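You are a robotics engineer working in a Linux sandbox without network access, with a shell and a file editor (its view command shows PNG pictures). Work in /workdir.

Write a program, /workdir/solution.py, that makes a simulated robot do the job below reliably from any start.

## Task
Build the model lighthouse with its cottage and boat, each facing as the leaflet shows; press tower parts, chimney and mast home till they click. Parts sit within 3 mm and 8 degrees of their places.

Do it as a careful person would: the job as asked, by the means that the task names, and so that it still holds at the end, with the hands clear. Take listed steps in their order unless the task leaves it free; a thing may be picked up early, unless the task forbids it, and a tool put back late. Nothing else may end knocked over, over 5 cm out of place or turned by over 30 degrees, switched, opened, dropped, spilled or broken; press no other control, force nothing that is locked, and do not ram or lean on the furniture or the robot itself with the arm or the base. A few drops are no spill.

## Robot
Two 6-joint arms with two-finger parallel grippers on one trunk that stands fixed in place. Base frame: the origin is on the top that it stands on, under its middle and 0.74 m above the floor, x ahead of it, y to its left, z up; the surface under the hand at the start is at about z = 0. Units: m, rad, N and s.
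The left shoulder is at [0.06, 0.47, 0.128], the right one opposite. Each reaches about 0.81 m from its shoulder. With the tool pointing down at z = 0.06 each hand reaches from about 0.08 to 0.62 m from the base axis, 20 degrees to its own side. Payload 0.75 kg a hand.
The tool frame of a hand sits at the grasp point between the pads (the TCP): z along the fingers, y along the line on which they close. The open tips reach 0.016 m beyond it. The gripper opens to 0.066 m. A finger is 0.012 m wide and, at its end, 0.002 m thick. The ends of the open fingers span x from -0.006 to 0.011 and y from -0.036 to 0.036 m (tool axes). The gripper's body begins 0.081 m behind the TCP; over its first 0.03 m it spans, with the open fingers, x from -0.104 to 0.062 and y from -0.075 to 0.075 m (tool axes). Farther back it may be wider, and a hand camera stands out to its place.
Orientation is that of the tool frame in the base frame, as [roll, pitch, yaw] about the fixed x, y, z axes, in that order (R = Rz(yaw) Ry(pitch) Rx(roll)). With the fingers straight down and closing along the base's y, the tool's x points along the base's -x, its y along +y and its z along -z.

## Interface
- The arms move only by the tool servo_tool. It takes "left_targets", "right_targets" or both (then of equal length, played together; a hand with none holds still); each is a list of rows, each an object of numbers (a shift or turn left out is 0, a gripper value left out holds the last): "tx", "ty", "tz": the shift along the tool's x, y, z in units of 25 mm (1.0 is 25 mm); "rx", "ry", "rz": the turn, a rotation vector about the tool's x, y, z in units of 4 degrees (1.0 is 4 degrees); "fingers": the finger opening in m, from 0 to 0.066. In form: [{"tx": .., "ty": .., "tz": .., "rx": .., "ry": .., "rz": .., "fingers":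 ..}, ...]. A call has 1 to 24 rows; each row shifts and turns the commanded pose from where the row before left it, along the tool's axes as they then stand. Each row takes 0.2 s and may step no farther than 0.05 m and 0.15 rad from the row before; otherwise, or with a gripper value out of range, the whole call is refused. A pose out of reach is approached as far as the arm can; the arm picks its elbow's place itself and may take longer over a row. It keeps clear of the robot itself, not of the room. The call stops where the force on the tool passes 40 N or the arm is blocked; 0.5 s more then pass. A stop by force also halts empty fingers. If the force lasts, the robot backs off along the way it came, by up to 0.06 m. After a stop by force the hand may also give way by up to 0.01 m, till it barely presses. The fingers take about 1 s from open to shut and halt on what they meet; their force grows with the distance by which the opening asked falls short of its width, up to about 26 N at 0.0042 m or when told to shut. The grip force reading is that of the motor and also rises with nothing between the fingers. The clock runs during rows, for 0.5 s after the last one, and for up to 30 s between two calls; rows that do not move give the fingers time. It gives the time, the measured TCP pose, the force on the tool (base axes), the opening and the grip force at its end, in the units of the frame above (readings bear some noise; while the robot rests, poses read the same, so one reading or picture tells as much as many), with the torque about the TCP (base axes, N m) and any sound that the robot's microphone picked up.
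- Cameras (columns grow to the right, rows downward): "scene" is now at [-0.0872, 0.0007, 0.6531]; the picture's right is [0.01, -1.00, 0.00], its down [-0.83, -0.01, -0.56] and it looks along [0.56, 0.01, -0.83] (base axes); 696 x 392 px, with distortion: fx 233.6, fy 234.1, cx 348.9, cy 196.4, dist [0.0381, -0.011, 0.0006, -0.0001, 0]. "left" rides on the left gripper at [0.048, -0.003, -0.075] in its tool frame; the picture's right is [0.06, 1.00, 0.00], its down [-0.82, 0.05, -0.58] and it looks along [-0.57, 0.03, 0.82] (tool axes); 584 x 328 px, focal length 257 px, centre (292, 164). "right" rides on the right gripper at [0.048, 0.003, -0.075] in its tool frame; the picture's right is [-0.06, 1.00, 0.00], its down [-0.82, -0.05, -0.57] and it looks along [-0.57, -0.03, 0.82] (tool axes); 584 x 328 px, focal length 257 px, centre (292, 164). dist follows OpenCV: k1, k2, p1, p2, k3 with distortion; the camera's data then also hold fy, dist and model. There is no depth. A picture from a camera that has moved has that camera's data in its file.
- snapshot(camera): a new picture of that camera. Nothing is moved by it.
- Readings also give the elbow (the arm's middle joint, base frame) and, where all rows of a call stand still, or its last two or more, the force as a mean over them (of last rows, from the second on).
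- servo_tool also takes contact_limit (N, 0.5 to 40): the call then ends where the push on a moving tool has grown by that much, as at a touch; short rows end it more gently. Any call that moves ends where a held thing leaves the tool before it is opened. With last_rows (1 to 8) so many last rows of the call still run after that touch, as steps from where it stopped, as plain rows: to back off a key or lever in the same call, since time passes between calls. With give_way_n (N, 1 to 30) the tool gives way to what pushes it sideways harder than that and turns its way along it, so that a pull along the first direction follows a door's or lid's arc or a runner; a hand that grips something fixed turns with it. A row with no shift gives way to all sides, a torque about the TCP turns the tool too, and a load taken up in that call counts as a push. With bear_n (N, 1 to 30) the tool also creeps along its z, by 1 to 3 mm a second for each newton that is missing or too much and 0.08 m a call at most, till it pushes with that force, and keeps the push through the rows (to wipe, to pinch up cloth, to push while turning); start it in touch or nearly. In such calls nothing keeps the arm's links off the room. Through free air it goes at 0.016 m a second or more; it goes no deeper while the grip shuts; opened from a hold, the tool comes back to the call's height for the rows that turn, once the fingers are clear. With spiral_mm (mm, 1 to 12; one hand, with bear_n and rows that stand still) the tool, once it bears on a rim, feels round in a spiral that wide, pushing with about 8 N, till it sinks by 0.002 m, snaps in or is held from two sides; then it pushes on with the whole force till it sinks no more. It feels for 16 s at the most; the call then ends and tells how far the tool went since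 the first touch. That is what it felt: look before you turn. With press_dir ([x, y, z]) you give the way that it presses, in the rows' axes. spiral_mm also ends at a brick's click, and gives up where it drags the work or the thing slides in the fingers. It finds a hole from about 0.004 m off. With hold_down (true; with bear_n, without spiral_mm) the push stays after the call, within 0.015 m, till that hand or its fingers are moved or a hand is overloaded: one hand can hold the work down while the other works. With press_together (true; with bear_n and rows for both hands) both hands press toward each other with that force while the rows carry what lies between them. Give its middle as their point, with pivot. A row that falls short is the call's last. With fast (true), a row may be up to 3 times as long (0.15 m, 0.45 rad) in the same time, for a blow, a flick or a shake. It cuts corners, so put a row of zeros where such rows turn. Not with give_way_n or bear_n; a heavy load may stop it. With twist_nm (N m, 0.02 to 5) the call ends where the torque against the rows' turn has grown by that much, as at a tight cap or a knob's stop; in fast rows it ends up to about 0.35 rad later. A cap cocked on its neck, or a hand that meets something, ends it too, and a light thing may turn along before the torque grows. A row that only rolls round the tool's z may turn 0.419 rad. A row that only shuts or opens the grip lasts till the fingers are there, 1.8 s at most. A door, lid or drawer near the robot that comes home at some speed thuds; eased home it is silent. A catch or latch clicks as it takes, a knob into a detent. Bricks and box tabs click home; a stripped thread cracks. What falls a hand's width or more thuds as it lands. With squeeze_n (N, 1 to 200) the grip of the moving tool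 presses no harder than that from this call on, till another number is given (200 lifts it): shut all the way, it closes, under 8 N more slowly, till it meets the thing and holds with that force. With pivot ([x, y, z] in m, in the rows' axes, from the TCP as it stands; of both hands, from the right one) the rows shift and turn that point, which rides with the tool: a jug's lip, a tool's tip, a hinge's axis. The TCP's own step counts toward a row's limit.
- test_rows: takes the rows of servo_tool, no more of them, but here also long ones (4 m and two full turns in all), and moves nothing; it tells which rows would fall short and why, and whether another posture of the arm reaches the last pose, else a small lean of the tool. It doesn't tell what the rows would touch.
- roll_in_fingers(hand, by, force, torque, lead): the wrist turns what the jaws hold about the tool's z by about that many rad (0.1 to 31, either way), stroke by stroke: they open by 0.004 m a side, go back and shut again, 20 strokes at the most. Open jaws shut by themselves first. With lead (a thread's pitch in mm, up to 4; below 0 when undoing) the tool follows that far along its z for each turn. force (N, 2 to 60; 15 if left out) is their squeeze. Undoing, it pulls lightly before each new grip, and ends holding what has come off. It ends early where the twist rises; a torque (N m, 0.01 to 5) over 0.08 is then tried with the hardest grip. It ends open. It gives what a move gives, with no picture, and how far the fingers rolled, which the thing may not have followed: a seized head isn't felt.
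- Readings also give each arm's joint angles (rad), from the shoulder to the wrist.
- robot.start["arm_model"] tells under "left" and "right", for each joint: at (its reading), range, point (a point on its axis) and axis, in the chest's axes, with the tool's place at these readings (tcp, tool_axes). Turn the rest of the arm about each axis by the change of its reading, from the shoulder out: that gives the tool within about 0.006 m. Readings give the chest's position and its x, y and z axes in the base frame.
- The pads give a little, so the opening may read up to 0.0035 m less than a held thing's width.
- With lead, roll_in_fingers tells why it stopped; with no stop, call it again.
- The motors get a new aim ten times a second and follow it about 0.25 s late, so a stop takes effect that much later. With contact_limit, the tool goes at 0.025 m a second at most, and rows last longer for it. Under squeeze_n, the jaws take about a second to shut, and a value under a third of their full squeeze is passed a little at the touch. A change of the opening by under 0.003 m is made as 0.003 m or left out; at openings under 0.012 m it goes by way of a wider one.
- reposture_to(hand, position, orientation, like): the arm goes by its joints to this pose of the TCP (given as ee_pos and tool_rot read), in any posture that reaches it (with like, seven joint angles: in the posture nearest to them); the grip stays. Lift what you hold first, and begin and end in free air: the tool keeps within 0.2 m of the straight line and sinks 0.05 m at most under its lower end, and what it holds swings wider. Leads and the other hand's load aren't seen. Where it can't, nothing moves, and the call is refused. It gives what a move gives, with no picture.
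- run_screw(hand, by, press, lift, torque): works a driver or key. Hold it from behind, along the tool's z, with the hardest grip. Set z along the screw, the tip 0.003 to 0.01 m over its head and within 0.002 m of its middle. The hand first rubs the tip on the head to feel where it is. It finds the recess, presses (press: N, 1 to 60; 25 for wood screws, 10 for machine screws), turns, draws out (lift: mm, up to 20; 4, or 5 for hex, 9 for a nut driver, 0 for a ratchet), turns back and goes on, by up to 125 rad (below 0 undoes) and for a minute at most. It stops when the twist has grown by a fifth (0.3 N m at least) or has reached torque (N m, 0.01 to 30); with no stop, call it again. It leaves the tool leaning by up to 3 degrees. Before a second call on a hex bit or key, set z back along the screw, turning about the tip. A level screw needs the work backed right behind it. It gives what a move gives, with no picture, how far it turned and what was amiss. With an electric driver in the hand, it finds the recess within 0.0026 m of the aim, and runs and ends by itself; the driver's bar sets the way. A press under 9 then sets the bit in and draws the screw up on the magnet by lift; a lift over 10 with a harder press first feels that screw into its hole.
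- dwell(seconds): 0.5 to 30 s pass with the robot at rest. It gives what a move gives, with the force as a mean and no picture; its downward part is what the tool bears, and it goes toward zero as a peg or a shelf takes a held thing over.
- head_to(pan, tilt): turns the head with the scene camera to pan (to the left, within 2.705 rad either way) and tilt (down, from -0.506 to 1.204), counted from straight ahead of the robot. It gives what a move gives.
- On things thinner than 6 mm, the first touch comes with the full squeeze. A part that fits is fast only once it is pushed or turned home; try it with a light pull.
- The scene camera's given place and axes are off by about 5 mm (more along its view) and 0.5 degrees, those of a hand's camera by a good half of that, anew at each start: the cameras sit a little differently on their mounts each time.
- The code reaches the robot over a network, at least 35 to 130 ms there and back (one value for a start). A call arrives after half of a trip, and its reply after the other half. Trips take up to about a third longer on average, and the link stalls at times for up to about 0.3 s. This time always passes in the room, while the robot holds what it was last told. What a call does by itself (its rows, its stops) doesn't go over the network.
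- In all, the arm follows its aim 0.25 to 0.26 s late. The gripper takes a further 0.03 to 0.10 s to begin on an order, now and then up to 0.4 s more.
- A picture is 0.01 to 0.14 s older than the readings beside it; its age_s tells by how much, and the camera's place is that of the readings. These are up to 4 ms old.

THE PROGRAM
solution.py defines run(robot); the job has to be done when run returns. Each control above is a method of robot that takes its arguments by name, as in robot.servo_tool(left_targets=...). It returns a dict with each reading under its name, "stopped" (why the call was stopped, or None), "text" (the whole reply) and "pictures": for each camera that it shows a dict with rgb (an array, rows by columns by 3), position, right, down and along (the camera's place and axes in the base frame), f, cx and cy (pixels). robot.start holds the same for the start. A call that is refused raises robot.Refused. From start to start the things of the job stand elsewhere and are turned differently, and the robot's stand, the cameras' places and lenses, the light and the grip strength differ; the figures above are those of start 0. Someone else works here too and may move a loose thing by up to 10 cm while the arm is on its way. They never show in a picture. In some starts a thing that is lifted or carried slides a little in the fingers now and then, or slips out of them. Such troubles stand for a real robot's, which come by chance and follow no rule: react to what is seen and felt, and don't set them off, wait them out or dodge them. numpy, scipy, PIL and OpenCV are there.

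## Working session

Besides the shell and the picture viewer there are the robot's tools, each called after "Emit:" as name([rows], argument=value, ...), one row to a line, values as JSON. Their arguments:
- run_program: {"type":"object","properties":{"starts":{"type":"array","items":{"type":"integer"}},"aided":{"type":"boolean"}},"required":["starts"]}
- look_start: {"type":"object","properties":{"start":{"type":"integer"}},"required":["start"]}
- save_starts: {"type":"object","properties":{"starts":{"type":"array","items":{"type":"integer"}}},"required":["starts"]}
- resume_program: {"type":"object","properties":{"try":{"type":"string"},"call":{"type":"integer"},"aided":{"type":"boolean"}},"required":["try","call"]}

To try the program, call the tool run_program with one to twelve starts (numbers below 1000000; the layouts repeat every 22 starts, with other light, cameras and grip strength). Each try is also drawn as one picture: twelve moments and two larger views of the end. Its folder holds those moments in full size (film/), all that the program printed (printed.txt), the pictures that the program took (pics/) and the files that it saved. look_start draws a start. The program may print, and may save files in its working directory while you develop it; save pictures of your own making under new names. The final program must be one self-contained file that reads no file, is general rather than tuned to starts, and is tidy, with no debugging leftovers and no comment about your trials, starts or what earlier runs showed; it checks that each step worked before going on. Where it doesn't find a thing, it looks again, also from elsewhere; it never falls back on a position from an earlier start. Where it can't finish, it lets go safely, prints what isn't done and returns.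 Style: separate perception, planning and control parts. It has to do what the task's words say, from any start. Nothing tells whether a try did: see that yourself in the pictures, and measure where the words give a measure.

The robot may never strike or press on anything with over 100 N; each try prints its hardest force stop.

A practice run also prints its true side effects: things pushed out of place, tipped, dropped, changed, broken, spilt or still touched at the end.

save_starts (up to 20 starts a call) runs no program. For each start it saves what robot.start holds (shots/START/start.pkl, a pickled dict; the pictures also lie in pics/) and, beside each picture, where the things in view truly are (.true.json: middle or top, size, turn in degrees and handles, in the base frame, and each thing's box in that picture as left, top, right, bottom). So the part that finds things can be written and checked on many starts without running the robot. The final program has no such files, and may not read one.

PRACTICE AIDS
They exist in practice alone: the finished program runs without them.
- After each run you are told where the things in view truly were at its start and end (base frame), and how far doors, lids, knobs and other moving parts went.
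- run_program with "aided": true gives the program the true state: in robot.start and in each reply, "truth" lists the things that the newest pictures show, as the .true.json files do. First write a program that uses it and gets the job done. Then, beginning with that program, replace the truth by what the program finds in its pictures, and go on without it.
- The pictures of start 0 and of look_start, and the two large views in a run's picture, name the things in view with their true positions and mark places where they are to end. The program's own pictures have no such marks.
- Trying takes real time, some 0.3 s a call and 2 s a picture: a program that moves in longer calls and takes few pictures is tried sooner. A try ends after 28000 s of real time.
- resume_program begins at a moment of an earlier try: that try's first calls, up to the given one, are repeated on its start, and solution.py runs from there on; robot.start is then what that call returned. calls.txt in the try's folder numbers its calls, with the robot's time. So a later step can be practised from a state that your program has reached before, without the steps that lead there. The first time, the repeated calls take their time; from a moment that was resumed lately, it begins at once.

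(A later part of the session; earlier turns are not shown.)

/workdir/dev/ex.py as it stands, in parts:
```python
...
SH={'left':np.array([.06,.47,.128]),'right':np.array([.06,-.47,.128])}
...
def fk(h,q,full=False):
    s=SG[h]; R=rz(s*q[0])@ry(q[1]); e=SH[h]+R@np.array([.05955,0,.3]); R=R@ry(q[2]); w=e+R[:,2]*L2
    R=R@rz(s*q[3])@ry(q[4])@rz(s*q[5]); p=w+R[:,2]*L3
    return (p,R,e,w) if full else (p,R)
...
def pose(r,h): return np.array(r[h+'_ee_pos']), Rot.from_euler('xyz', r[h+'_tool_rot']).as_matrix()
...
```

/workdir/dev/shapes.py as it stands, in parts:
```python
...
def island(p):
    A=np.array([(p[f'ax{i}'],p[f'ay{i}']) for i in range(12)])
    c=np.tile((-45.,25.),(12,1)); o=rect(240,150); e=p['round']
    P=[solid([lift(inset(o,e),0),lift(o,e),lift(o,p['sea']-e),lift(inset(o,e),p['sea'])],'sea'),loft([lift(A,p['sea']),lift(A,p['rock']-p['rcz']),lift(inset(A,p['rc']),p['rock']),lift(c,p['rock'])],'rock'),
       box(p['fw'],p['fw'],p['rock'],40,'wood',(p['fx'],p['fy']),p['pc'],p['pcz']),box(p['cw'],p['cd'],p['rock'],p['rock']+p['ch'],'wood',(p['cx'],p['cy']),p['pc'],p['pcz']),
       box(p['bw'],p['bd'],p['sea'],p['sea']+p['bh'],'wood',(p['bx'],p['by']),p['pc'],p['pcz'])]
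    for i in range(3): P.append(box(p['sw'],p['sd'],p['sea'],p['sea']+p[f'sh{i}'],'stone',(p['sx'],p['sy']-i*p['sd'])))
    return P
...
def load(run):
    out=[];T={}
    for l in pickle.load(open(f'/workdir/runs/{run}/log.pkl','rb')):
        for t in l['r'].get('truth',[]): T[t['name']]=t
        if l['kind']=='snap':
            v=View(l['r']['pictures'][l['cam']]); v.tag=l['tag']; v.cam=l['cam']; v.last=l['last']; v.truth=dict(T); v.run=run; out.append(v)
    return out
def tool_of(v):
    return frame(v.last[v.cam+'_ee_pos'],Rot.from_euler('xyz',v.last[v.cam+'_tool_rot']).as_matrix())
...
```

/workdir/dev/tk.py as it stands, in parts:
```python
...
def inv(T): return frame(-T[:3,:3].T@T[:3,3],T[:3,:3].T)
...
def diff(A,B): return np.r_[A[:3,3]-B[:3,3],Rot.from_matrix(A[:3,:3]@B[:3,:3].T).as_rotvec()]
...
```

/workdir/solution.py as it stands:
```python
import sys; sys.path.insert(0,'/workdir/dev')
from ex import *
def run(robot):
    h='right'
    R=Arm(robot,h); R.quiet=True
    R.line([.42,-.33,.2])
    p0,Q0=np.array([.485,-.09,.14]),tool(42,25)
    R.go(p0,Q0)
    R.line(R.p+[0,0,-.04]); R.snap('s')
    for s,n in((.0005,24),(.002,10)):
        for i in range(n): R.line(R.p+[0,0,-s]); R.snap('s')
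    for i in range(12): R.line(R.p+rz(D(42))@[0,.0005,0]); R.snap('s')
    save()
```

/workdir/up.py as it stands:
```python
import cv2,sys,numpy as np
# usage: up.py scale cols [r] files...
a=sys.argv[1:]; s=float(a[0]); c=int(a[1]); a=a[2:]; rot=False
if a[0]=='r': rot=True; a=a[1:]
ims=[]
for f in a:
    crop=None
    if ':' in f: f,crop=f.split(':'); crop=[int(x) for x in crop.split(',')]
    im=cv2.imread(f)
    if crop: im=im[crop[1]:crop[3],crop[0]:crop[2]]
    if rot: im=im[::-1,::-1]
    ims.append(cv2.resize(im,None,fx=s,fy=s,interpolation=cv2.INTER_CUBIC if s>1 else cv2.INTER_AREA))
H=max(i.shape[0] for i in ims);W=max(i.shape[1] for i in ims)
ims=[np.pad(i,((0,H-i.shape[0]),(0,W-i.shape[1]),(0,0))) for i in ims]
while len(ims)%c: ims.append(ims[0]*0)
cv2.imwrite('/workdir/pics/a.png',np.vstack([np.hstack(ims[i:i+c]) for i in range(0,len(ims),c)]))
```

View /workdir/pics/a.png

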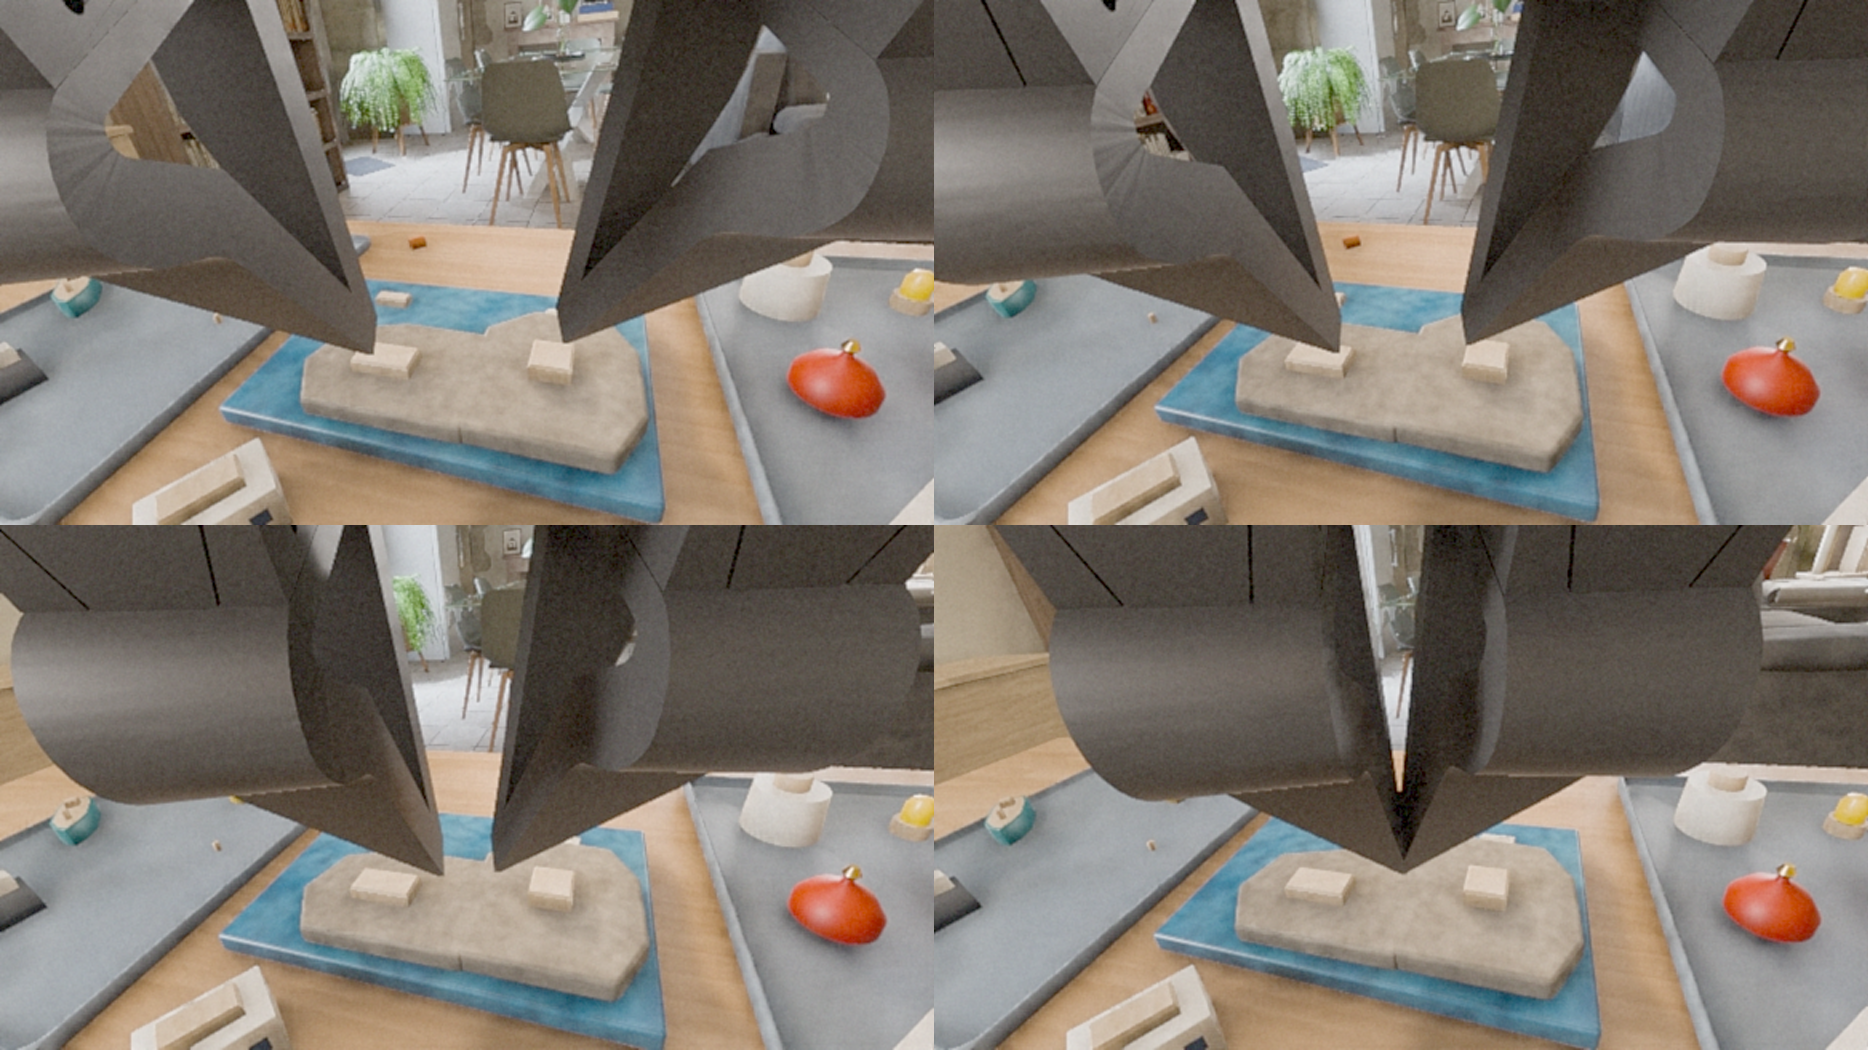

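```bash
cd /workdir
cat > src/00_head.py <<'E'
"""Builds the model lighthouse, its cottage and its boat on the island.

Geometry    frames, the shapes of the kit and the kinematics of the arms
Perception  finds things in pictures and keeps a joint estimate of things, arms and cameras
Planning    chooses grasps, regrasps, viewpoints and collision-free paths
Control     moves the soft arms accurately, picks, fits, presses and checks each part

Lengths are in metres and angles in radians, except in the shapes, which are drawn in millimetres.
"""
from dataclasses import dataclass, field
from functools import lru_cache

import cv2
import numpy as np
from scipy.spatial.transform import Rotation

MM = 0.001
DEG = np.pi / 180
UP = np.array([0.0, 0.0, 1.0])


class Trouble(Exception):
    """A step did not work."""
E
cat > src/10_frames.py <<'E'
# ======================================================================================
# Geometry: frames
# ======================================================================================

def turn(axis, angle):
    """Rotation matrices about the x (0), y (1) or z (2) axis."""
    angle = np.asarray(angle, float)
    i, j = (axis + 1) % 3, (axis + 2) % 3
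    out = np.zeros(angle.shape + (3, 3))
    out[..., axis, axis] = 1
    out[..., i, i] = out[..., j, j] = np.cos(angle)
    out[..., j, i] = np.sin(angle)
    out[..., i, j] = -out[..., j, i]
    return out


def frame(position=(0, 0, 0), rotation=np.eye(3)):
    position = np.asarray(position, float)
    out = np.zeros(np.broadcast_shapes(position.shape[:-1], rotation.shape[:-2]) + (4, 4))
    out[..., :3, :3], out[..., :3, 3], out[..., 3, 3] = rotation, position, 1
    return out


def inverse(pose):
    back = np.swapaxes(pose[..., :3, :3], -1, -2)
    return frame(-(back @ pose[..., :3, 3:])[..., 0], back)


def apply(pose, points):
    return np.asarray(points, float) @ np.swapaxes(pose[..., :3, :3], -1, -2) + (
        pose[:3, 3] if pose.ndim == 2 else pose[..., None, :3, 3])


def shifted(pose, shift):
    return frame(pose[..., :3, 3] + shift, pose[..., :3, :3])


def nudge(pose, step):
    """The pose shifted by step[:3] and turned about its own origin by the rotation vector step[3:]."""
    return frame(pose[:3, 3] + step[:3], cv2.Rodrigues(np.array(step[3:], float))[0] @ pose[:3, :3])


def difference(goal, pose):
    """The step that nudges pose to goal."""
    return np.r_[goal[:3, 3] - pose[:3, 3], Rotation.from_matrix(goal[:3, :3] @ pose[:3, :3].T).as_rotvec()]


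def lever(offset):
    """Carries a small step of a rigid body over to a point of it that lies at offset."""
    x, y, z = offset
    out = np.eye(6)
    out[:3, 3:] = [[0, z, -y], [-z, 0, x], [y, -x, 0]]
    return out


def norm(vectors):
    return np.linalg.norm(vectors, axis=-1)


def unit(vectors):
    return vectors / np.maximum(norm(vectors)[..., None], 1e-12)


def heading(pose):
    return np.arctan2(pose[1, 0], pose[0, 0])


def wrap(angle):
    return (angle + np.pi) % (2 * np.pi) - np.pi


def spread(shift, angle):
    """A 6 x 6 covariance from the standard deviations of shift and angle (numbers or triples)."""
    return np.diag(np.r_[np.ones(3) * shift, np.ones(3) * angle] ** 2)
E
cat > src/30_kin.py <<'E'
# ======================================================================================
# Geometry: arms
# ======================================================================================

SIDES = ("left", "right")
SHOULDER = {"left": np.array([0.06, 0.47, 0.128]), "right": np.array([0.06, -0.47, 0.128])}
SENSE = {"left": -1, "right": 1}
UPPER_ARM, FOREARM, HAND = np.array([0.05955, 0, 0.3]), 0.3, 0.1997
LOWEST = np.array([-2.9, -1.7, 0.38, -2.85, 0.28, -2.85])
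HIGHEST = np.array([2.9, 1.15, 2.95, 2.85, 2.1, 2.85])
WIDE_OPEN = 0.066


def links(side, joints):
    """The frames of the upper arm, the forearm and the tool at these joint angles."""
    q = np.moveaxis(np.asarray(joints, float), -1, 0)
    sense = SENSE[side]
    upper = turn(2, sense * q[0]) @ turn(1, q[1])
    elbow = SHOULDER[side] + upper @ UPPER_ARM
    fore = upper @ turn(1, q[2]) @ turn(2, sense * q[3])
    hand = fore @ turn(1, q[4]) @ turn(2, sense * q[5])
    tcp = elbow + FOREARM * fore[..., 2] + HAND * hand[..., 2]
    return frame(SHOULDER[side], upper), frame(elbow, fore), frame(tcp, hand)


def forward(side, joints):
    return links(side, joints)[2]


def backward(side, tool):
    """The joint angles that put the tool there; NaN where it is out of reach."""
    wrist = tool[..., :3, 3] - HAND * tool[..., :3, 2] - SHOULDER[side]
    upper, crook = norm(UPPER_ARM), np.arctan2(UPPER_ARM[0], UPPER_ARM[2])
    cosine = (norm(wrist) ** 2 - upper ** 2 - FOREARM ** 2) / (2 * upper * FOREARM)
    bend = np.where(np.abs(cosine) < 1, np.arccos(np.clip(cosine, -1, 1)), np.nan)
    waist = np.arctan2(wrist[..., 1], wrist[..., 0])
    shoulder = (np.arctan2(norm(wrist[..., :2]), wrist[..., 2]) - crook
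                - np.arctan2(FOREARM * np.sin(bend), upper + FOREARM * np.cos(bend)))
    rest = turn(1, -shoulder - bend - crook) @ turn(2, -waist) @ tool[..., :3, :3]
    sense = SENSE[side]
    return np.stack([sense * waist, shoulder, bend + crook,
                     sense * np.arctan2(rest[..., 1, 2], rest[..., 0, 2]),
                     np.arccos(np.clip(rest[..., 2, 2], -1, 1)),
                     sense * np.arctan2(rest[..., 2, 1], -rest[..., 2, 0])], -1)


def within_range(joints):
    return ((joints > LOWEST) & (joints < HIGHEST)).all(-1)


def jacobian(side, joints):
    """How the tool shifts and turns with each joint."""
    upper, fore, tool = links(side, joints)
    sense, wrist = SENSE[side], tool[..., :3, 3] - HAND * tool[..., :3, 2]
    axes = np.stack(np.broadcast_arrays(sense * UP, upper[..., :3, 1], upper[..., :3, 1], sense * fore[..., :3, 2],
                                        fore[..., :3, 1], sense * tool[..., :3, 2]), -2)
    points = np.stack([upper[..., :3, 3]] * 2 + [fore[..., :3, 3]] + [wrist] * 3, -2)
    return np.swapaxes(np.concatenate([np.cross(axes, tool[..., None, :3, 3] - points), axes], -1), -1, -2)


def weight_levers(side, joints):
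    """For each joint, the lever (m) with which the hand's weight turns it."""
    tool, matrix = forward(side, joints), jacobian(side, joints)
    middle = -0.11 * tool[..., None, :3, 2]
    return -matrix[..., 2, :] - np.cross(np.swapaxes(matrix[..., 3:, :], -1, -2), middle)[..., 2]


def leaning(azimuth, lean):
    """The tool's rotation with the fingers leaning from straight down toward the azimuth.

    With a positive lean the hand's camera is on the lower side.
    """
    return turn(2, azimuth) @ turn(1, np.pi - np.asarray(lean))
E
cd dev && cat > t10.py <<'E'
from shapes import *
import ex
exec(''.join(open('/workdir/src/'+f).read() for f in('00_head.py','10_frames.py','30_kin.py')))
from scipy.optimize import least_squares
Vs=[v for v in load('006_start0')+load('005_start0') if v.cam!='scene' and v.tag not in('fingers','hand')]
for v,(T,q) in zip(Vs,pickle.load(open('cams.pkl','rb'))): v.T=T; v.q=q
q=np.array([.3,.4,1.2,.5,.7,-.4]); print(forward('left',q)-frame(*ex.fk('left',q)),backward('left',forward('left',q)),leaning(.3,.5)-ex.tool(np.degrees(.3),np.degrees(.5)))
print(jacobian('left',q)-np.array([difference(forward('left',q+d),forward('left',q))/1e-6 for d in np.eye(6)*1e-6]).T, weight_levers('left',q))
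for h in('left','right'):
    S=[v for v in Vs if v.cam==h and v.q>.8]
    for v in S: v.j=backward(h,tool_of(v)); v.g=weight_levers(h,v.j)
    for mode in('off','g','gs','gst','s','st','gstl','gstk','gstw'):
        def res(x):
            out=[]
            for v in S:
                q=v.j; W=tool_of(v); C=inv(W)@v.T0; dq=x[:6].copy()
                if 'g' in mode: dq+=x[12:18]*v.g*5
                if 'k' in mode: dq+=x[24:30]*(q-[.5,.4,1.3,0,1,0])
                if 'w' in mode: dq+=x[24:30]*np.tanh(v.g/.005)
                Wt=forward(h,q+dq)
                if 'l' in mode:
                    a,b,c=links(h,q+dq); Wt=shifted(Wt,x[24]*a[:3,2]+x[25]*b[:3,2]+x[26]*b[:3,0]+x[27]*b[:3,1]+x[28]*a[:3,1])
                if 't' in mode: Wt=frame(ex.SH[h],Rot.from_rotvec([*x[21:23],0]).as_matrix())@frame(-ex.SH[h])@Wt
                if 's' in mode: Wt=shifted(Wt,x[18:21])
                d=diff(v.T,Wt@nudge(C,x[6:12])); out.append(np.r_[d[:3]*1e3,np.degrees(d[3:])*4])
            return np.r_[np.ravel(out),x[6:9]/.003*.5,x[9:12]/.005*.5,x[12:]/.05]
        r=least_squares(res,np.zeros(30),loss='soft_l1'); x=r.x; print(h,mode,len(S),np.degrees(x[:6]).round(1),(x[6:9]*1e3).round(1),np.degrees(x[9:12]).round(1),'g',(x[12:18]*5).round(3),'s',(x[18:21]*1e3).round(1),np.degrees(x[21:23]).round(2),(x[24:]*1e3).round(1),'rms',(r.fun[:-24].reshape(-1,6).std(0)/[1,1,1,4,4,4]).round(2))
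E
python3 t10.py
```

```text
[[0. 0. 0. 0.]
 [0. 0. 0. 0.]
 [0. 0. 0. 0.]
 [0. 0. 0. 0.]] [ 0.3  0.4  1.2  0.5  0.7 -0.4] [[ 0.  0.  0.]
 [ 0.  0.  0.]
 [-0.  0.  0.]]
[[ 0.  0.  0. -0.  0.  0.]
 [-0. -0. -0. -0. -0.  0.]
 [ 0.  0. -0. -0. -0.  0.]
 [-0.  0. -0.  0. -0.  0.]
 [-0. -0.  0. -0. -0. -0.]
 [-0.  0. -0. -0. -0. -0.]] [ 0.      0.5386  0.367  -0.0277  0.0585 -0.    ]
left off 40 [ 2.  -0.8  1.4 -3.3 -3.2 -0.4] [ 3.8 -1.6 -2.6] [ 0.3 -0.1  0. ] g [0. 0. 0. 0. 0. 0.] s [0. 0. 0.] [0. 0.] [0. 0. 0. 0. 0. 0.] rms [1.29 2.31 1.04 0.26 0.57 0.36]
left g 40 [ 2.  -1.6  1.1 -3.3 -3.  -0.4] [ 3.8 -1.5 -2. ] [ 0.3 -0.1 -0. ] g [-0.     0.025  0.018  0.084 -0.075  0.   ] s [0. 0. 0.] [0. 0.] [0. 0. 0. 0. 0. 0.] rms [1.29 2.35 0.79 0.32 0.55 0.31]
left gs 40 [ 1.2  0.1 -0.5 -3.1 -2.5 -1.3] [ 3.2 -1.3 -1.8] [0.4 0.  0. ] g [0.    0.001 0.    0.041 0.006 0.   ] s [-10.   -0.6  -1.8] [0. 0.] [0. 0. 0. 0. 0. 0.] rms [1.14 0.97 0.6  0.23 0.46 0.09]
left gst 40 [ 1.1 -0.1 -0.4 -3.1 -2.4 -1.3] [ 3.2 -1.3 -2.2] [0.4 0.  0. ] g [-0.     0.001 -0.007  0.013 -0.003  0.   ] s [-10.3  -0.8  -1.9] [0.16 0.25] [0. 0. 0. 0. 0. 0.] rms [1.13 0.95 0.59 0.23 0.45 0.09]
left s 40 [ 1.2  0.2 -0.5 -3.1 -2.5 -1.3] [ 3.2 -1.3 -2.1] [0.4 0.  0. ] g [ 0. -0. -0. -0.  0. -0.] s [-10.   -0.4  -1.8] [0. 0.] [0. 0. 0. 0. 0. 0.] rms [1.13 0.96 0.6  0.23 0.47 0.09]
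left st 40 [ 1.1 -0.1 -0.6 -3.1 -2.4 -1.3] [ 3.2 -1.3 -2.2] [0.4 0.  0. ] g [ 0.  0. -0.  0.  0. -0.] s [-10.3  -0.7  -1.9] [0.23 0.31] [0. 0. 0. 0. 0. 0.] rms [1.12 0.96 0.59 0.23 0.45 0.09]
left gstl 40 [ 1.1  0.1 -0.4 -3.2 -2.4 -1.3] [ 3.2 -1.3 -2.3] [0.4 0.  0. ] g [-0.    -0.003 -0.01   0.013 -0.005 -0.   ] s [-11.   -0.9  -1.8] [0.07 0.32] [ 0.3  0.1  0.3 -0.6  0.4  0. ] rms [1.14 0.93 0.55 0.23 0.45 0.09]
left gstk 40 [ 1.1 -0.3 -0.5 -3.1 -2.4 -1.3] [ 3.2 -1.3 -2. ] [0.4 0.  0. ] g [ 0.     0.014 -0.01  -0.005  0.012 -0.   ] s [-10.9  -0.3  -1.3] [0.08 0.2 ] [-1.4 -1.   2.9 -1.7  1.9 -0.1] rms [1.13 0.96 0.55 0.23 0.45 0.09]
left gstw 40 [ 1.1 -0.1 -0.4 -3.1 -2.4 -1.3] [ 3.2 -1.3 -2.2] [0.4 0.  0. ] g [-0.     0.001 -0.008  0.009  0.01   0.   ] s [-10.3  -0.8  -1.9] [0.16 0.25] [-0.  -0.   0.   0.1 -0.6  0. ] rms [1.13 0.96 0.59 0.23 0.45 0.09]
right off 34 [-2.4 -0.3  0.   6.4  1.2 -2.7] [ 1.1  0.1 -0.6] [-0.4 -0.4  0. ] g [0. 0. 0. 0. 0. 0.] s [0. 0. 0.] [0. 0.] [0. 0. 0. 0. 0. 0.] rms [1.62 1.06 0.95 0.39 0.23 0.2 ]
right g 34 [-2.4 -0.3  0.5  6.6  1.5 -2.8] [ 0.9  0.  -0.6] [-0.3 -0.4  0. ] g [-0.    -0.001 -0.024  0.083 -0.189  0.   ] s [0. 0. 0.] [0. 0.] [0. 0. 0. 0. 0. 0.] rms [1.53 1.14 0.94 0.3  0.3  0.18]
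right gs 34 [-1.5 -0.9  1.4  6.2  1.3 -1.6] [ 0.6  1.  -1.2] [-0.2 -0.3 -0. ] g [-0.     0.019 -0.105  0.011  0.052  0.   ] s [ 4.2 -7.5 -4.9] [0. 0.] [0. 0. 0. 0. 0. 0.] rms [0.48 0.36 0.6  0.1  0.11 0.09]
right gst 34 [-1.6 -0.7 -0.2  5.9  1.3 -1.8] [ 0.6  0.8 -0.8] [-0.1 -0.2 -0. ] g [ 0.     0.01  -0.027  0.001  0.018  0.   ] s [ 2.2 -6.5 -3.5] [0.17 0.37] [0. 0. 0. 0. 0. 0.] rms [0.34 0.35 0.29 0.09 0.1  0.06]
right s 34 [-1.5 -0.4 -0.5  6.2  1.3 -1.7] [ 0.8  0.9 -1.5] [-0.2 -0.2 -0. ] g [-0.  0.  0. -0. -0. -0.] s [ 4.1 -7.1 -4.6] [0. 0.] [0. 0. 0. 0. 0. 0.] rms [0.52 0.38 0.76 0.11 0.13 0.09]
right st 34 [-1.6 -0.4 -0.7  5.9  1.3 -1.8] [ 0.6  0.8 -0.9] [-0.1 -0.3 -0. ] g [-0.  0.  0. -0.  0. -0.] s [ 1.9 -6.4 -3.1] [0.18 0.41] [0. 0. 0. 0. 0. 0.] rms [0.33 0.37 0.32 0.09 0.11 0.06]
right gstl 34 [-1.6 -0.6  0.   5.9  1.3 -1.8] [ 0.6  0.8 -1.6] [-0.1 -0.3 -0. ] g [-0.     0.013 -0.044  0.005  0.016  0.   ] s [ 2.6 -6.8 -1.8] [0.18 0.35] [-1.3  0.4  0.7 -0.   0.7  0. ] rms [0.32 0.34 0.27 0.09 0.1  0.06]
right gstk 34 [-1.6 -0.6  0.   5.9  1.3 -1.8] [ 0.6  0.8 -1. ] [-0.1 -0.2 -0. ] g [-0.     0.009 -0.038 -0.016  0.032 -0.   ] s [ 2.2 -6.5 -3.5] [0.18 0.37] [-0.7 -1.5 -1.2 -1.1  0.4  0.3] rms [0.34 0.36 0.29 0.09 0.1  0.06]
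right gstw 34 [-1.6 -0.7 -0.2  5.9  1.3 -1.8] [ 0.6  0.8 -0.8] [-0.1 -0.2 -0. ] g [-0.     0.01  -0.026  0.009  0.022 -0.   ] s [ 2.2 -6.5 -3.5] [0.17 0.37] [ 0.   0.   0.  -0.4 -0.2  0. ] rms [0.34 0.35 0.29 0.09 0.1  0.06]
```

```bash
cd /workdir && python3 - <<'E'
import re
s=open('src/30_kin.py').read()
i=s.index('def weight_levers'); j=s.index('def leaning')
open('src/30_kin.py','w').write(s[:i]+s[j:])
E
python3 up.py 1.3 3 shots/{1,2,3,4,5,6,7,8,9,13,15,18}/pics/000_scene.png:120,20,600,330; python3 - <<'E'
import pickle,numpy as np
np.set_printoptions(precision=3,suppress=True,linewidth=200)
for n in range(22):
    S=pickle.load(open(f'/workdir/shots/{n}/start.pkl','rb'))
    import json
    T={}
    for c in('scene','left','right'):
        for t in json.load(open(f'/workdir/shots/{n}/pics/000_{c}.true.json'))['things']: T[t['name']]=t
    t=T['model island']; a=np.radians(t['yaw']); R=np.array([[np.cos(a),-np.sin(a)],[np.sin(a),np.cos(a)]]); c=np.array(t['centre'][:2])
    out=[]
    for p in((-66,18),(26,34),(43,34),(75,-43)):
        w=c+R@np.array(p)/1000; out.append((np.hypot(w[0]-.06,w[1]-.47),np.hypot(w[0]-.06,w[1]+.47)))
    print(n,c,t['yaw'],np.round(out,2).tolist(),np.array(S['left_ee_pos']).round(2),np.array(S['right_ee_pos']).round(2),S['head pan, tilt'])
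E
```

```text
0 [ 0.52 -0.01] 90.0 [[0.7, 0.59], [0.62, 0.65], [0.61, 0.66], [0.65, 0.73]] [0.34 0.08 0.22] [ 0.36 -0.21  0.22] [0.01, 0.981]
1 [0.506 0.002] 94.0 [[0.69, 0.59], [0.6, 0.64], [0.59, 0.66], [0.62, 0.73]] [0.34 0.11 0.22] [ 0.36 -0.21  0.22] [-0.077, 0.696]
2 [ 0.509 -0.05 ] 85.0 [[0.72, 0.55], [0.64, 0.61], [0.63, 0.63], [0.67, 0.7]] [0.35 0.04 0.22] [ 0.28 -0.22  0.3 ] [0.133, 0.897]
3 [ 0.517 -0.013] 86.0 [[0.7, 0.59], [0.62, 0.65], [0.61, 0.66], [0.65, 0.73]] [0.34 0.1  0.22] [ 0.3  -0.75  0.21] [-0.185, 0.761]
4 [ 0.446 -0.046] -93.0 [[0.61, 0.64], [0.69, 0.58], [0.7, 0.56], [0.68, 0.49]] [0.35 0.05 0.22] [ 0.37 -0.29  0.22] [-0.11, 0.71]
5 [ 0.52 -0.01] 90.0 [[0.7, 0.59], [0.62, 0.65], [0.61, 0.66], [0.65, 0.73]] [0.34 0.08 0.22] [ 0.3  -0.74  0.21] [-0.164, 0.737]
6 [0.52 0.04] 90.0 [[0.66, 0.63], [0.59, 0.68], [0.58, 0.7], [0.62, 0.77]] [0.31 0.17 0.28] [ 0.33 -0.12  0.26] [-0.073, 0.78]
7 [ 0.489 -0.001] 96.0 [[0.68, 0.58], [0.6, 0.63], [0.58, 0.64], [0.61, 0.72]] [0.33 0.12 0.22] [ 0.3  -0.74  0.23] [0.035, 0.901]
8 [ 0.504 -0.027] 179.0 [[0.73, 0.66], [0.68, 0.58], [0.66, 0.57], [0.58, 0.61]] [0.34 0.08 0.22] [ 0.28 -0.75  0.21] [0.164, 0.885]
9 [ 0.516 -0.018] 14.0 [[0.62, 0.6], [0.65, 0.68], [0.66, 0.7], [0.74, 0.69]] [0.34 0.11 0.26] [ 0.32 -0.15  0.22] [-0.133, 0.63]
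10 [ 0.518 -0.026] 92.0 [[0.72, 0.58], [0.63, 0.63], [0.62, 0.64], [0.65, 0.72]] [0.34 0.09 0.22] [ 0.3  -0.74  0.27] [0.065, 0.803]
11 [ 0.52  -0.017] 87.0 [[0.7, 0.59], [0.63, 0.64], [0.62, 0.66], [0.65, 0.73]] [0.34 0.08 0.22] [ 0.3  -0.74  0.25] [-0.244, 0.979]
12 [ 0.52 -0.01] 90.0 [[0.7, 0.59], [0.62, 0.65], [0.61, 0.66], [0.65, 0.73]] [0.34 0.09 0.22] [ 0.32 -0.15  0.22] [0.066, 0.895]
13 [0.503 0.001] -18.0 [[0.58, 0.64], [0.65, 0.69], [0.67, 0.7], [0.73, 0.65]] [0.34 0.09 0.22] [ 0.37 -0.19  0.22] [-0.133, 0.902]
14 [ 0.524 -0.015] 94.0 [[0.71, 0.59], [0.63, 0.64], [0.62, 0.65], [0.65, 0.73]] [0.33 0.13 0.26] [ 0.24 -0.67  0.28] [-0.103, 0.812]
15 [ 0.57 -0.06] 90.0 [[0.77, 0.6], [0.69, 0.65], [0.68, 0.66], [0.72, 0.74]] [0.34 0.07 0.22] [ 0.29 -0.76  0.28] [0.101, 0.841]
16 [ 0.495 -0.056] 96.0 [[0.73, 0.55], [0.64, 0.59], [0.63, 0.6], [0.65, 0.68]] [0.35 0.06 0.22] [ 0.37 -0.2   0.22] [-0.216, 0.82]
17 [ 0.44  -0.046] -93.0 [[0.6, 0.63], [0.68, 0.57], [0.7, 0.56], [0.68, 0.48]] [0.35 0.04 0.22] [ 0.35 -0.3   0.29] [-0.229, 0.752]
18 [0.507 0.039] 159.0 [[0.69, 0.69], [0.61, 0.64], [0.6, 0.63], [0.54, 0.7]] [0.33 0.13 0.22] [ 0.32 -0.15  0.25] [0.318, 0.997]
19 [ 0.521 -0.018] 82.0 [[0.7, 0.58], [0.63, 0.65], [0.62, 0.66], [0.66, 0.73]] [0.33 0.12 0.22] [ 0.3  -0.18  0.3 ] [-0.192, 0.826]
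20 [ 0.526 -0.002] 12.0 [[0.61, 0.62], [0.65, 0.7], [0.66, 0.72], [0.74, 0.7]] [0.33 0.12 0.22] [ 0.32 -0.73  0.21] [0.073, 0.719]
21 [0.494 0.003] 94.0 [[0.68, 0.58], [0.6, 0.64], [0.58, 0.65], [0.61, 0.73]] [0.33 0.12 0.25] [ 0.37 -0.2   0.22] [-0.051, 0.88]
```

View /workdir/pics/a.png

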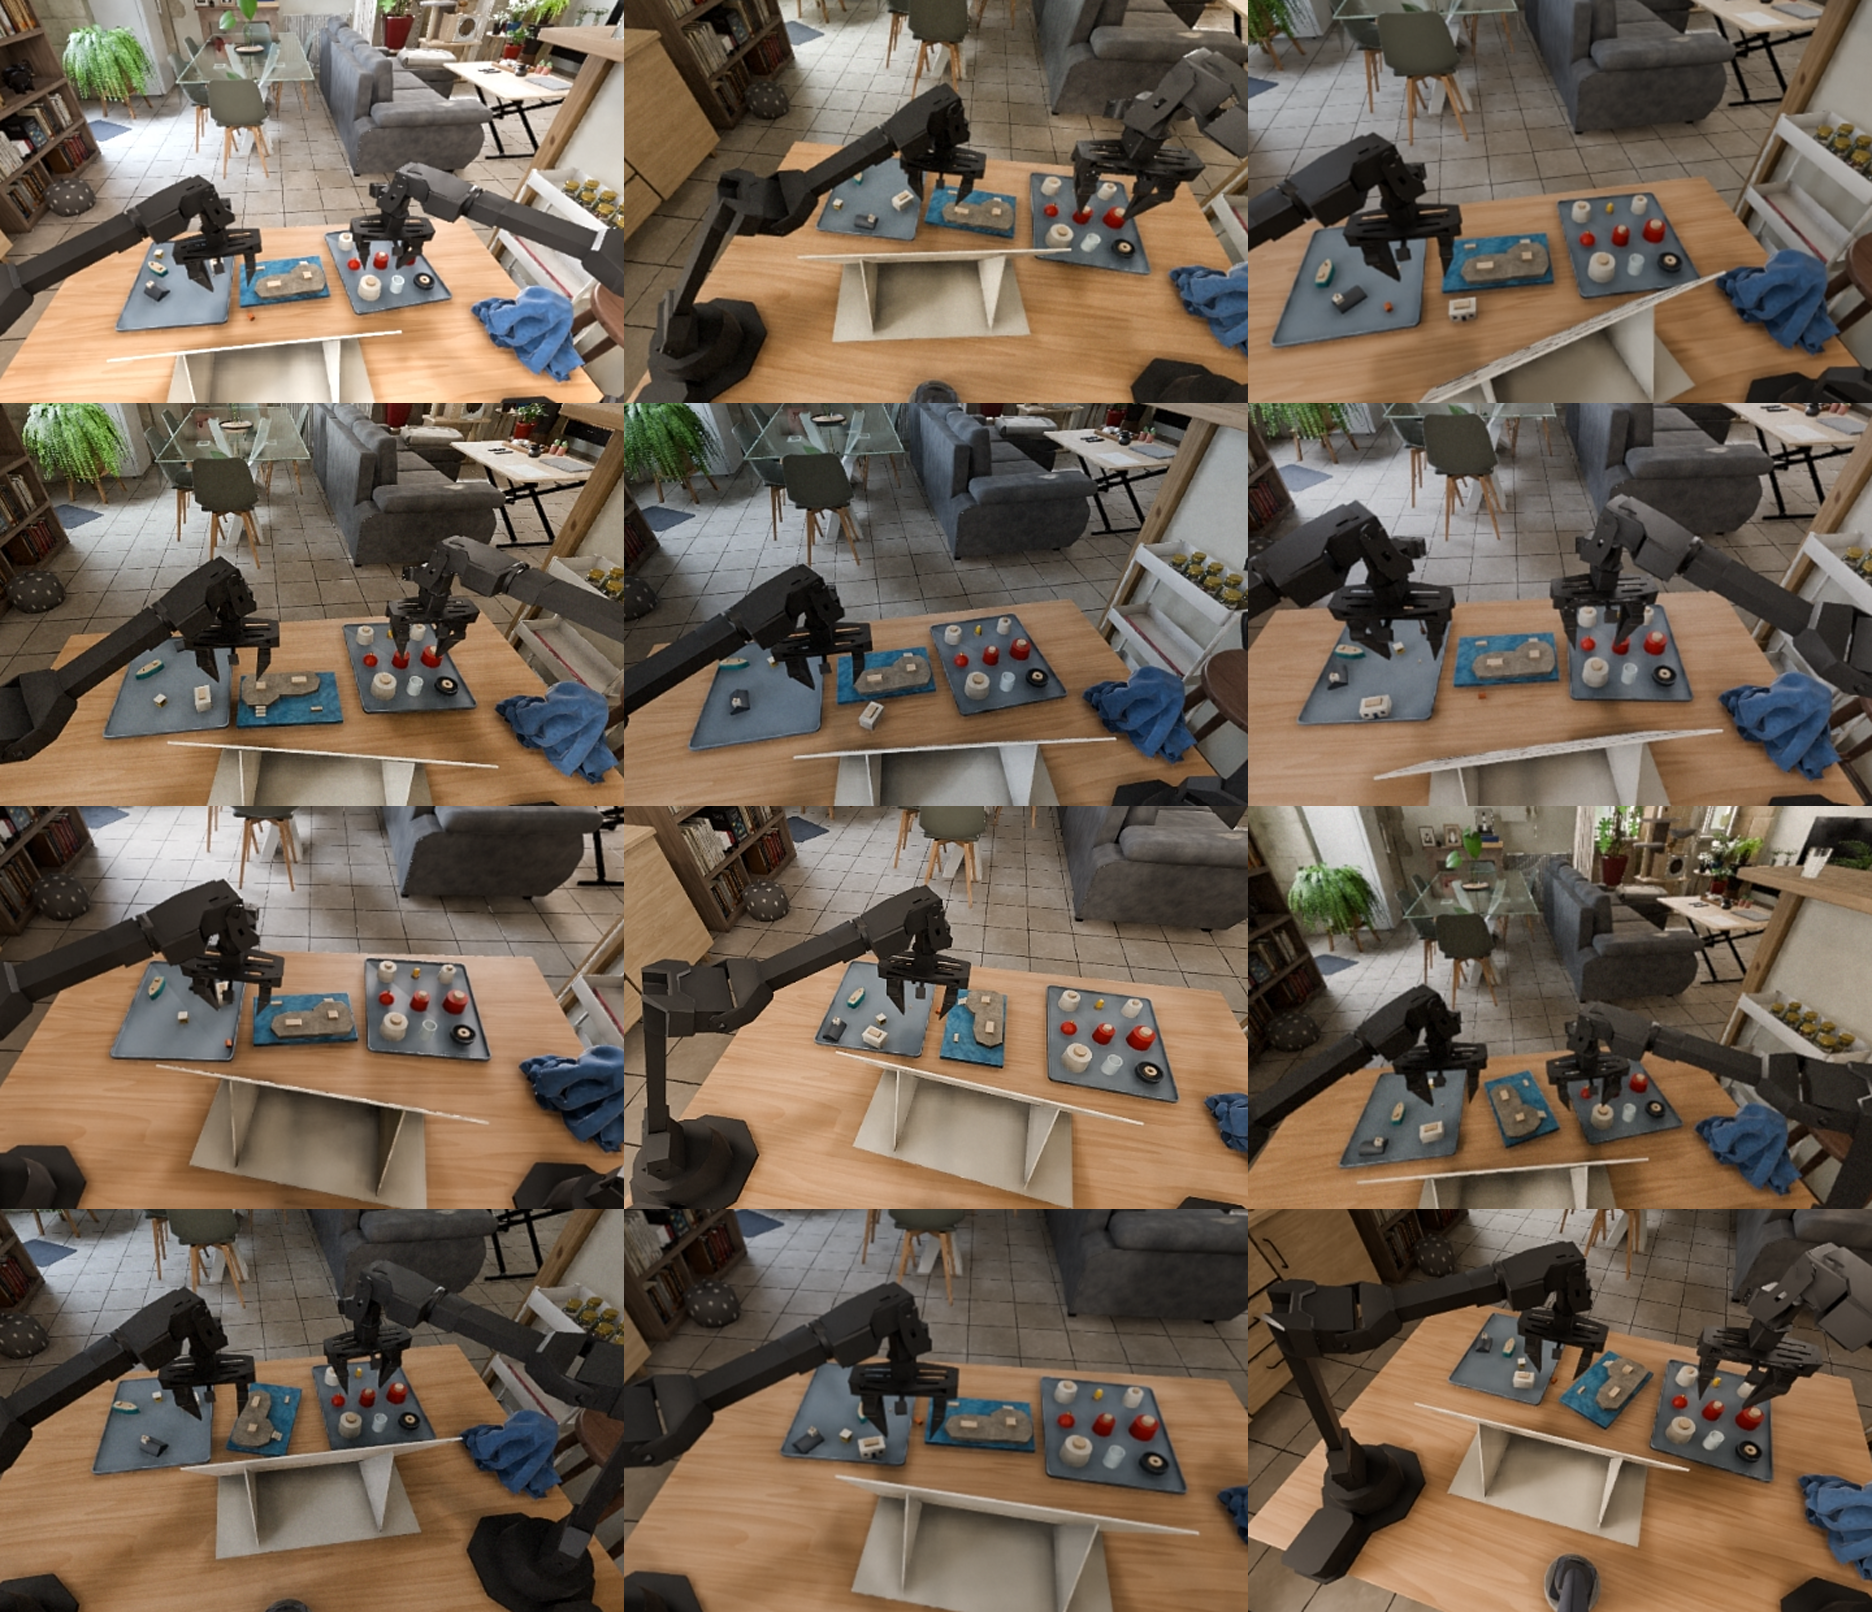

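```bash
cd /workdir && ls -la src && tail -20 src/30_kin.py && python3 - <<'E'
import json
for n in range(22):
    T={}
    for c in('scene','left','right'):
        for t in json.load(open(f'/workdir/shots/{n}/pics/000_{c}.true.json'))['things']: T[t['name']]=t
    print(n,[(k[:6],T[k]['centre'],T[k]['yaw']) for k in T if 'leaf' in k or 'shirt' in k or 'tray' in k])
E
python3 up.py 3 2 shots/0/pics/000_scene.png:290,170,500,280 shots/13/pics/000_scene.png:230,180,500,300 shots/18/pics/000_scene.png:230,150,500,280 shots/8/pics/000_scene.png:250,190,540,330
```

```text
total 20
drwxr-xr-x 2 agent agent 4096 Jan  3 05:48 .
drwxr-xr-x 8 agent agent 4096 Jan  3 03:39 ..
-rw-r--r-- 1 agent agent  771 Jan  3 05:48 00_head.py
-rw-r--r-- 1 agent agent 2372 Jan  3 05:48 10_frames.py
-rw-r--r-- 1 agent agent 3127 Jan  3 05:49 30_kin.py
def within_range(joints):
    return ((joints > LOWEST) & (joints < HIGHEST)).all(-1)


def jacobian(side, joints):
    """How the tool shifts and turns with each joint."""
    upper, fore, tool = links(side, joints)
    sense, wrist = SENSE[side], tool[..., :3, 3] - HAND * tool[..., :3, 2]
    axes = np.stack(np.broadcast_arrays(sense * UP, upper[..., :3, 1], upper[..., :3, 1], sense * fore[..., :3, 2],
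                                        fore[..., :3, 1], sense * tool[..., :3, 2]), -2)
    points = np.stack([upper[..., :3, 3]] * 2 + [fore[..., :3, 3]] + [wrist] * 3, -2)
    return np.swapaxes(np.concatenate([np.cross(axes, tool[..., None, :3, 3] - points), axes], -1), -1, -2)


def leaning(azimuth, lean):
    """The tool's rotation with the fingers leaning from straight down toward the azimuth.

    With a positive lean the hand's camera is on the lower side.
    """
    return turn(2, azimuth) @ turn(1, np.pi - np.asarray(lean))
0 []
1 []
2 []
3 []
4 []
5 []
6 []
7 []
8 []
9 []
10 []
11 []
12 []
13 []
14 []
15 []
16 []
17 []
18 []
19 []
20 []
21 []
```

View /workdir/pics/a.png

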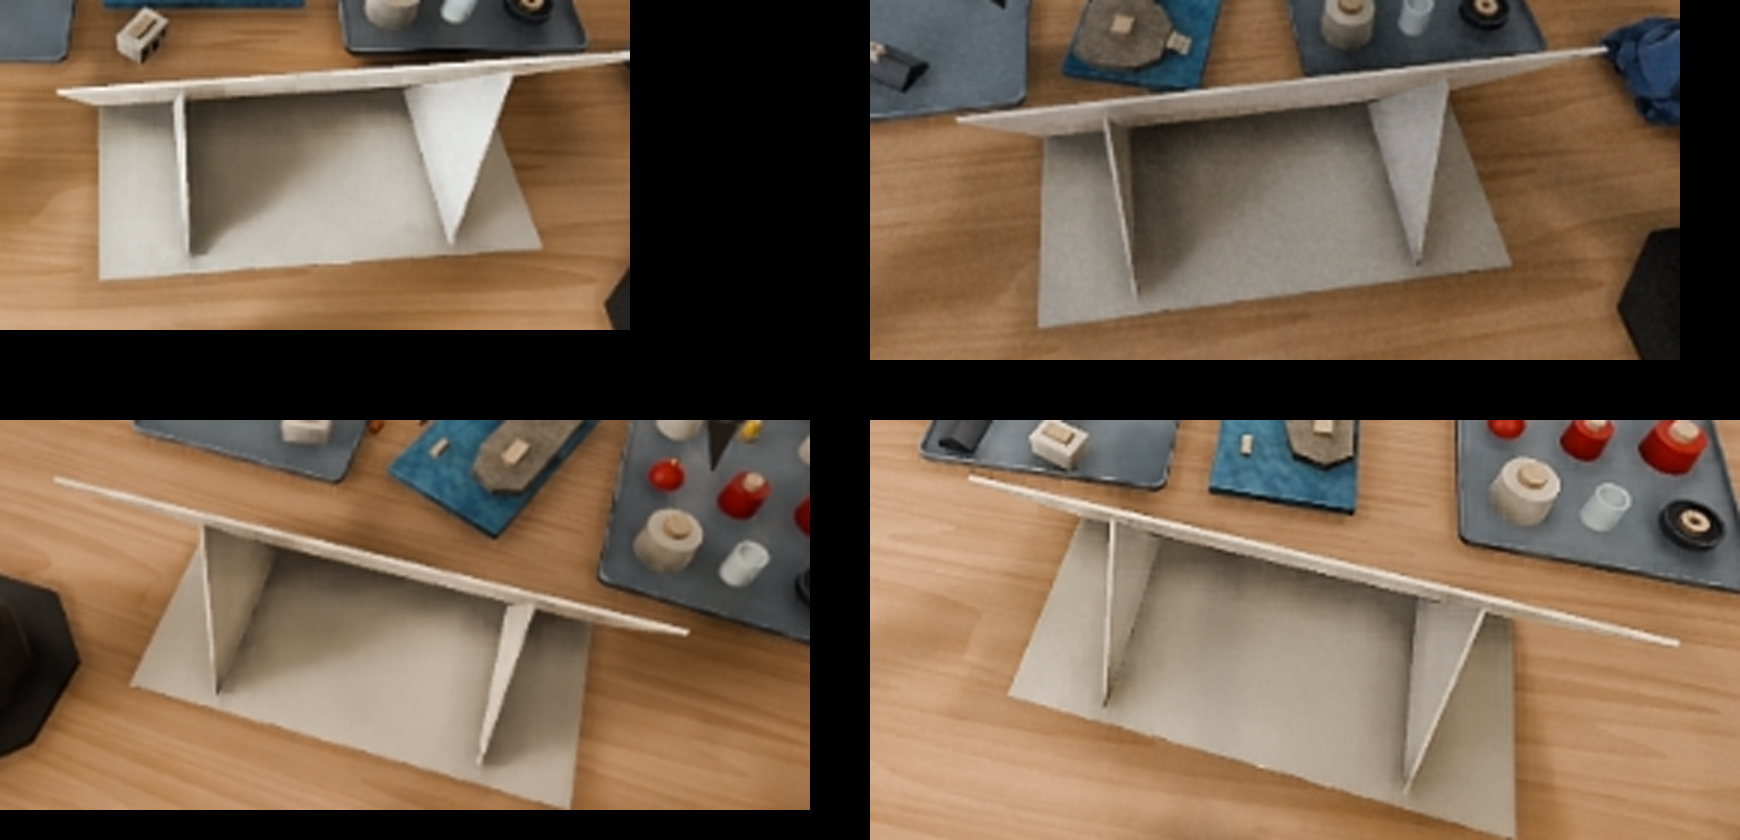

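```bash
cd /workdir/dev && cat > t11.py <<'E'
from shapes import *
def bp(n,u,z):
    S=pickle.load(open(f'/workdir/shots/{n}/start.pkl','rb')); p=S['pictures']['scene']
    K=np.array([[p['f'],0,p['cx']-.5],[0,p['fy'],p['cy']-.5],[0,0,1]])
    x=cv2.undistortPoints(np.array([[u]],float),K,np.array(p['dist'],float))[0,0]
    d=x[0]*np.array(p['right'])+x[1]*np.array(p['down'])+np.array(p['along']); o=np.array(p['position']); return o+d*(z-o[2])/d[2]
for n,o,pts in((13,(230-870/3,180),dict(a=(1039,326),b=(1511,265),c=(957,119),d=(1607,47),e=(1137,296),f=(1419,265),g=(1108,119),h=(1447,84))),
    (18,(230,150-140),dict(a=(131,685),b=(570,808),c=(55,479),d=(690,633),e=(218,693),f=(481,764),g=(203,526),h=(523,606))),
    (8,(250-290,190-140),dict(a=(1008,694),b=(1515,840),c=(969,478),d=(1680,644),e=(1106,707),f=(1407,792),g=(1112,521),h=(1483,613)))):
    P={k:bp(n,(o[0]+(v[0]+.5)/3-.5,o[1]+(v[1]+.5)/3-.5),dict(c=.265,d=.265,g=.2,h=.2).get(k,.002)) for k,v in pts.items()}
    ex=unit(P['a']-P['b']); R=np.c_[ex,np.cross([0,0,1],ex),[0,0,1]]; c=(P['a']+P['b'])/2-R[:,1]*.0965
    print(n,c,np.degrees(np.arctan2(ex[1],ex[0])),{k:((v-c)@R*1000).round().tolist() for k,v in P.items()})
E
python3 t11.py
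```

```text
13 [ 0.249 -0.091  0.002] 89.78375401435726 {'a': [210.0, 96.0, 0.0], 'b': [-210.0, 96.0, 0.0], 'c': [211.0, 57.0, 263.0], 'd': [-211.0, 55.0, 263.0], 'e': [126.0, 82.0, 0.0], 'f': [-128.0, 86.0, 0.0], 'g': [125.0, 26.0, 198.0], 'h': [-127.0, 27.0, 198.0]}
18 [0.207 0.109 0.002] 92.33618913091945 {'a': [211.0, 97.0, 0.0], 'b': [-211.0, 97.0, 0.0], 'c': [212.0, 55.0, 263.0], 'd': [-213.0, 57.0, 263.0], 'e': [127.0, 82.0, 0.0], 'f': [-129.0, 80.0, 0.0], 'g': [128.0, 24.0, 198.0], 'h': [-121.0, 27.0, 198.0]}
8 [ 0.224 -0.028  0.002] 83.86834769560859 {'a': [207.0, 97.0, 0.0], 'b': [-207.0, 97.0, 0.0], 'c': [205.0, 60.0, 263.0], 'd': [-206.0, 59.0, 263.0], 'e': [123.0, 85.0, 0.0], 'f': [-127.0, 84.0, 0.0], 'g': [126.0, 27.0, 198.0], 'h': [-125.0, 30.0, 198.0]}
```

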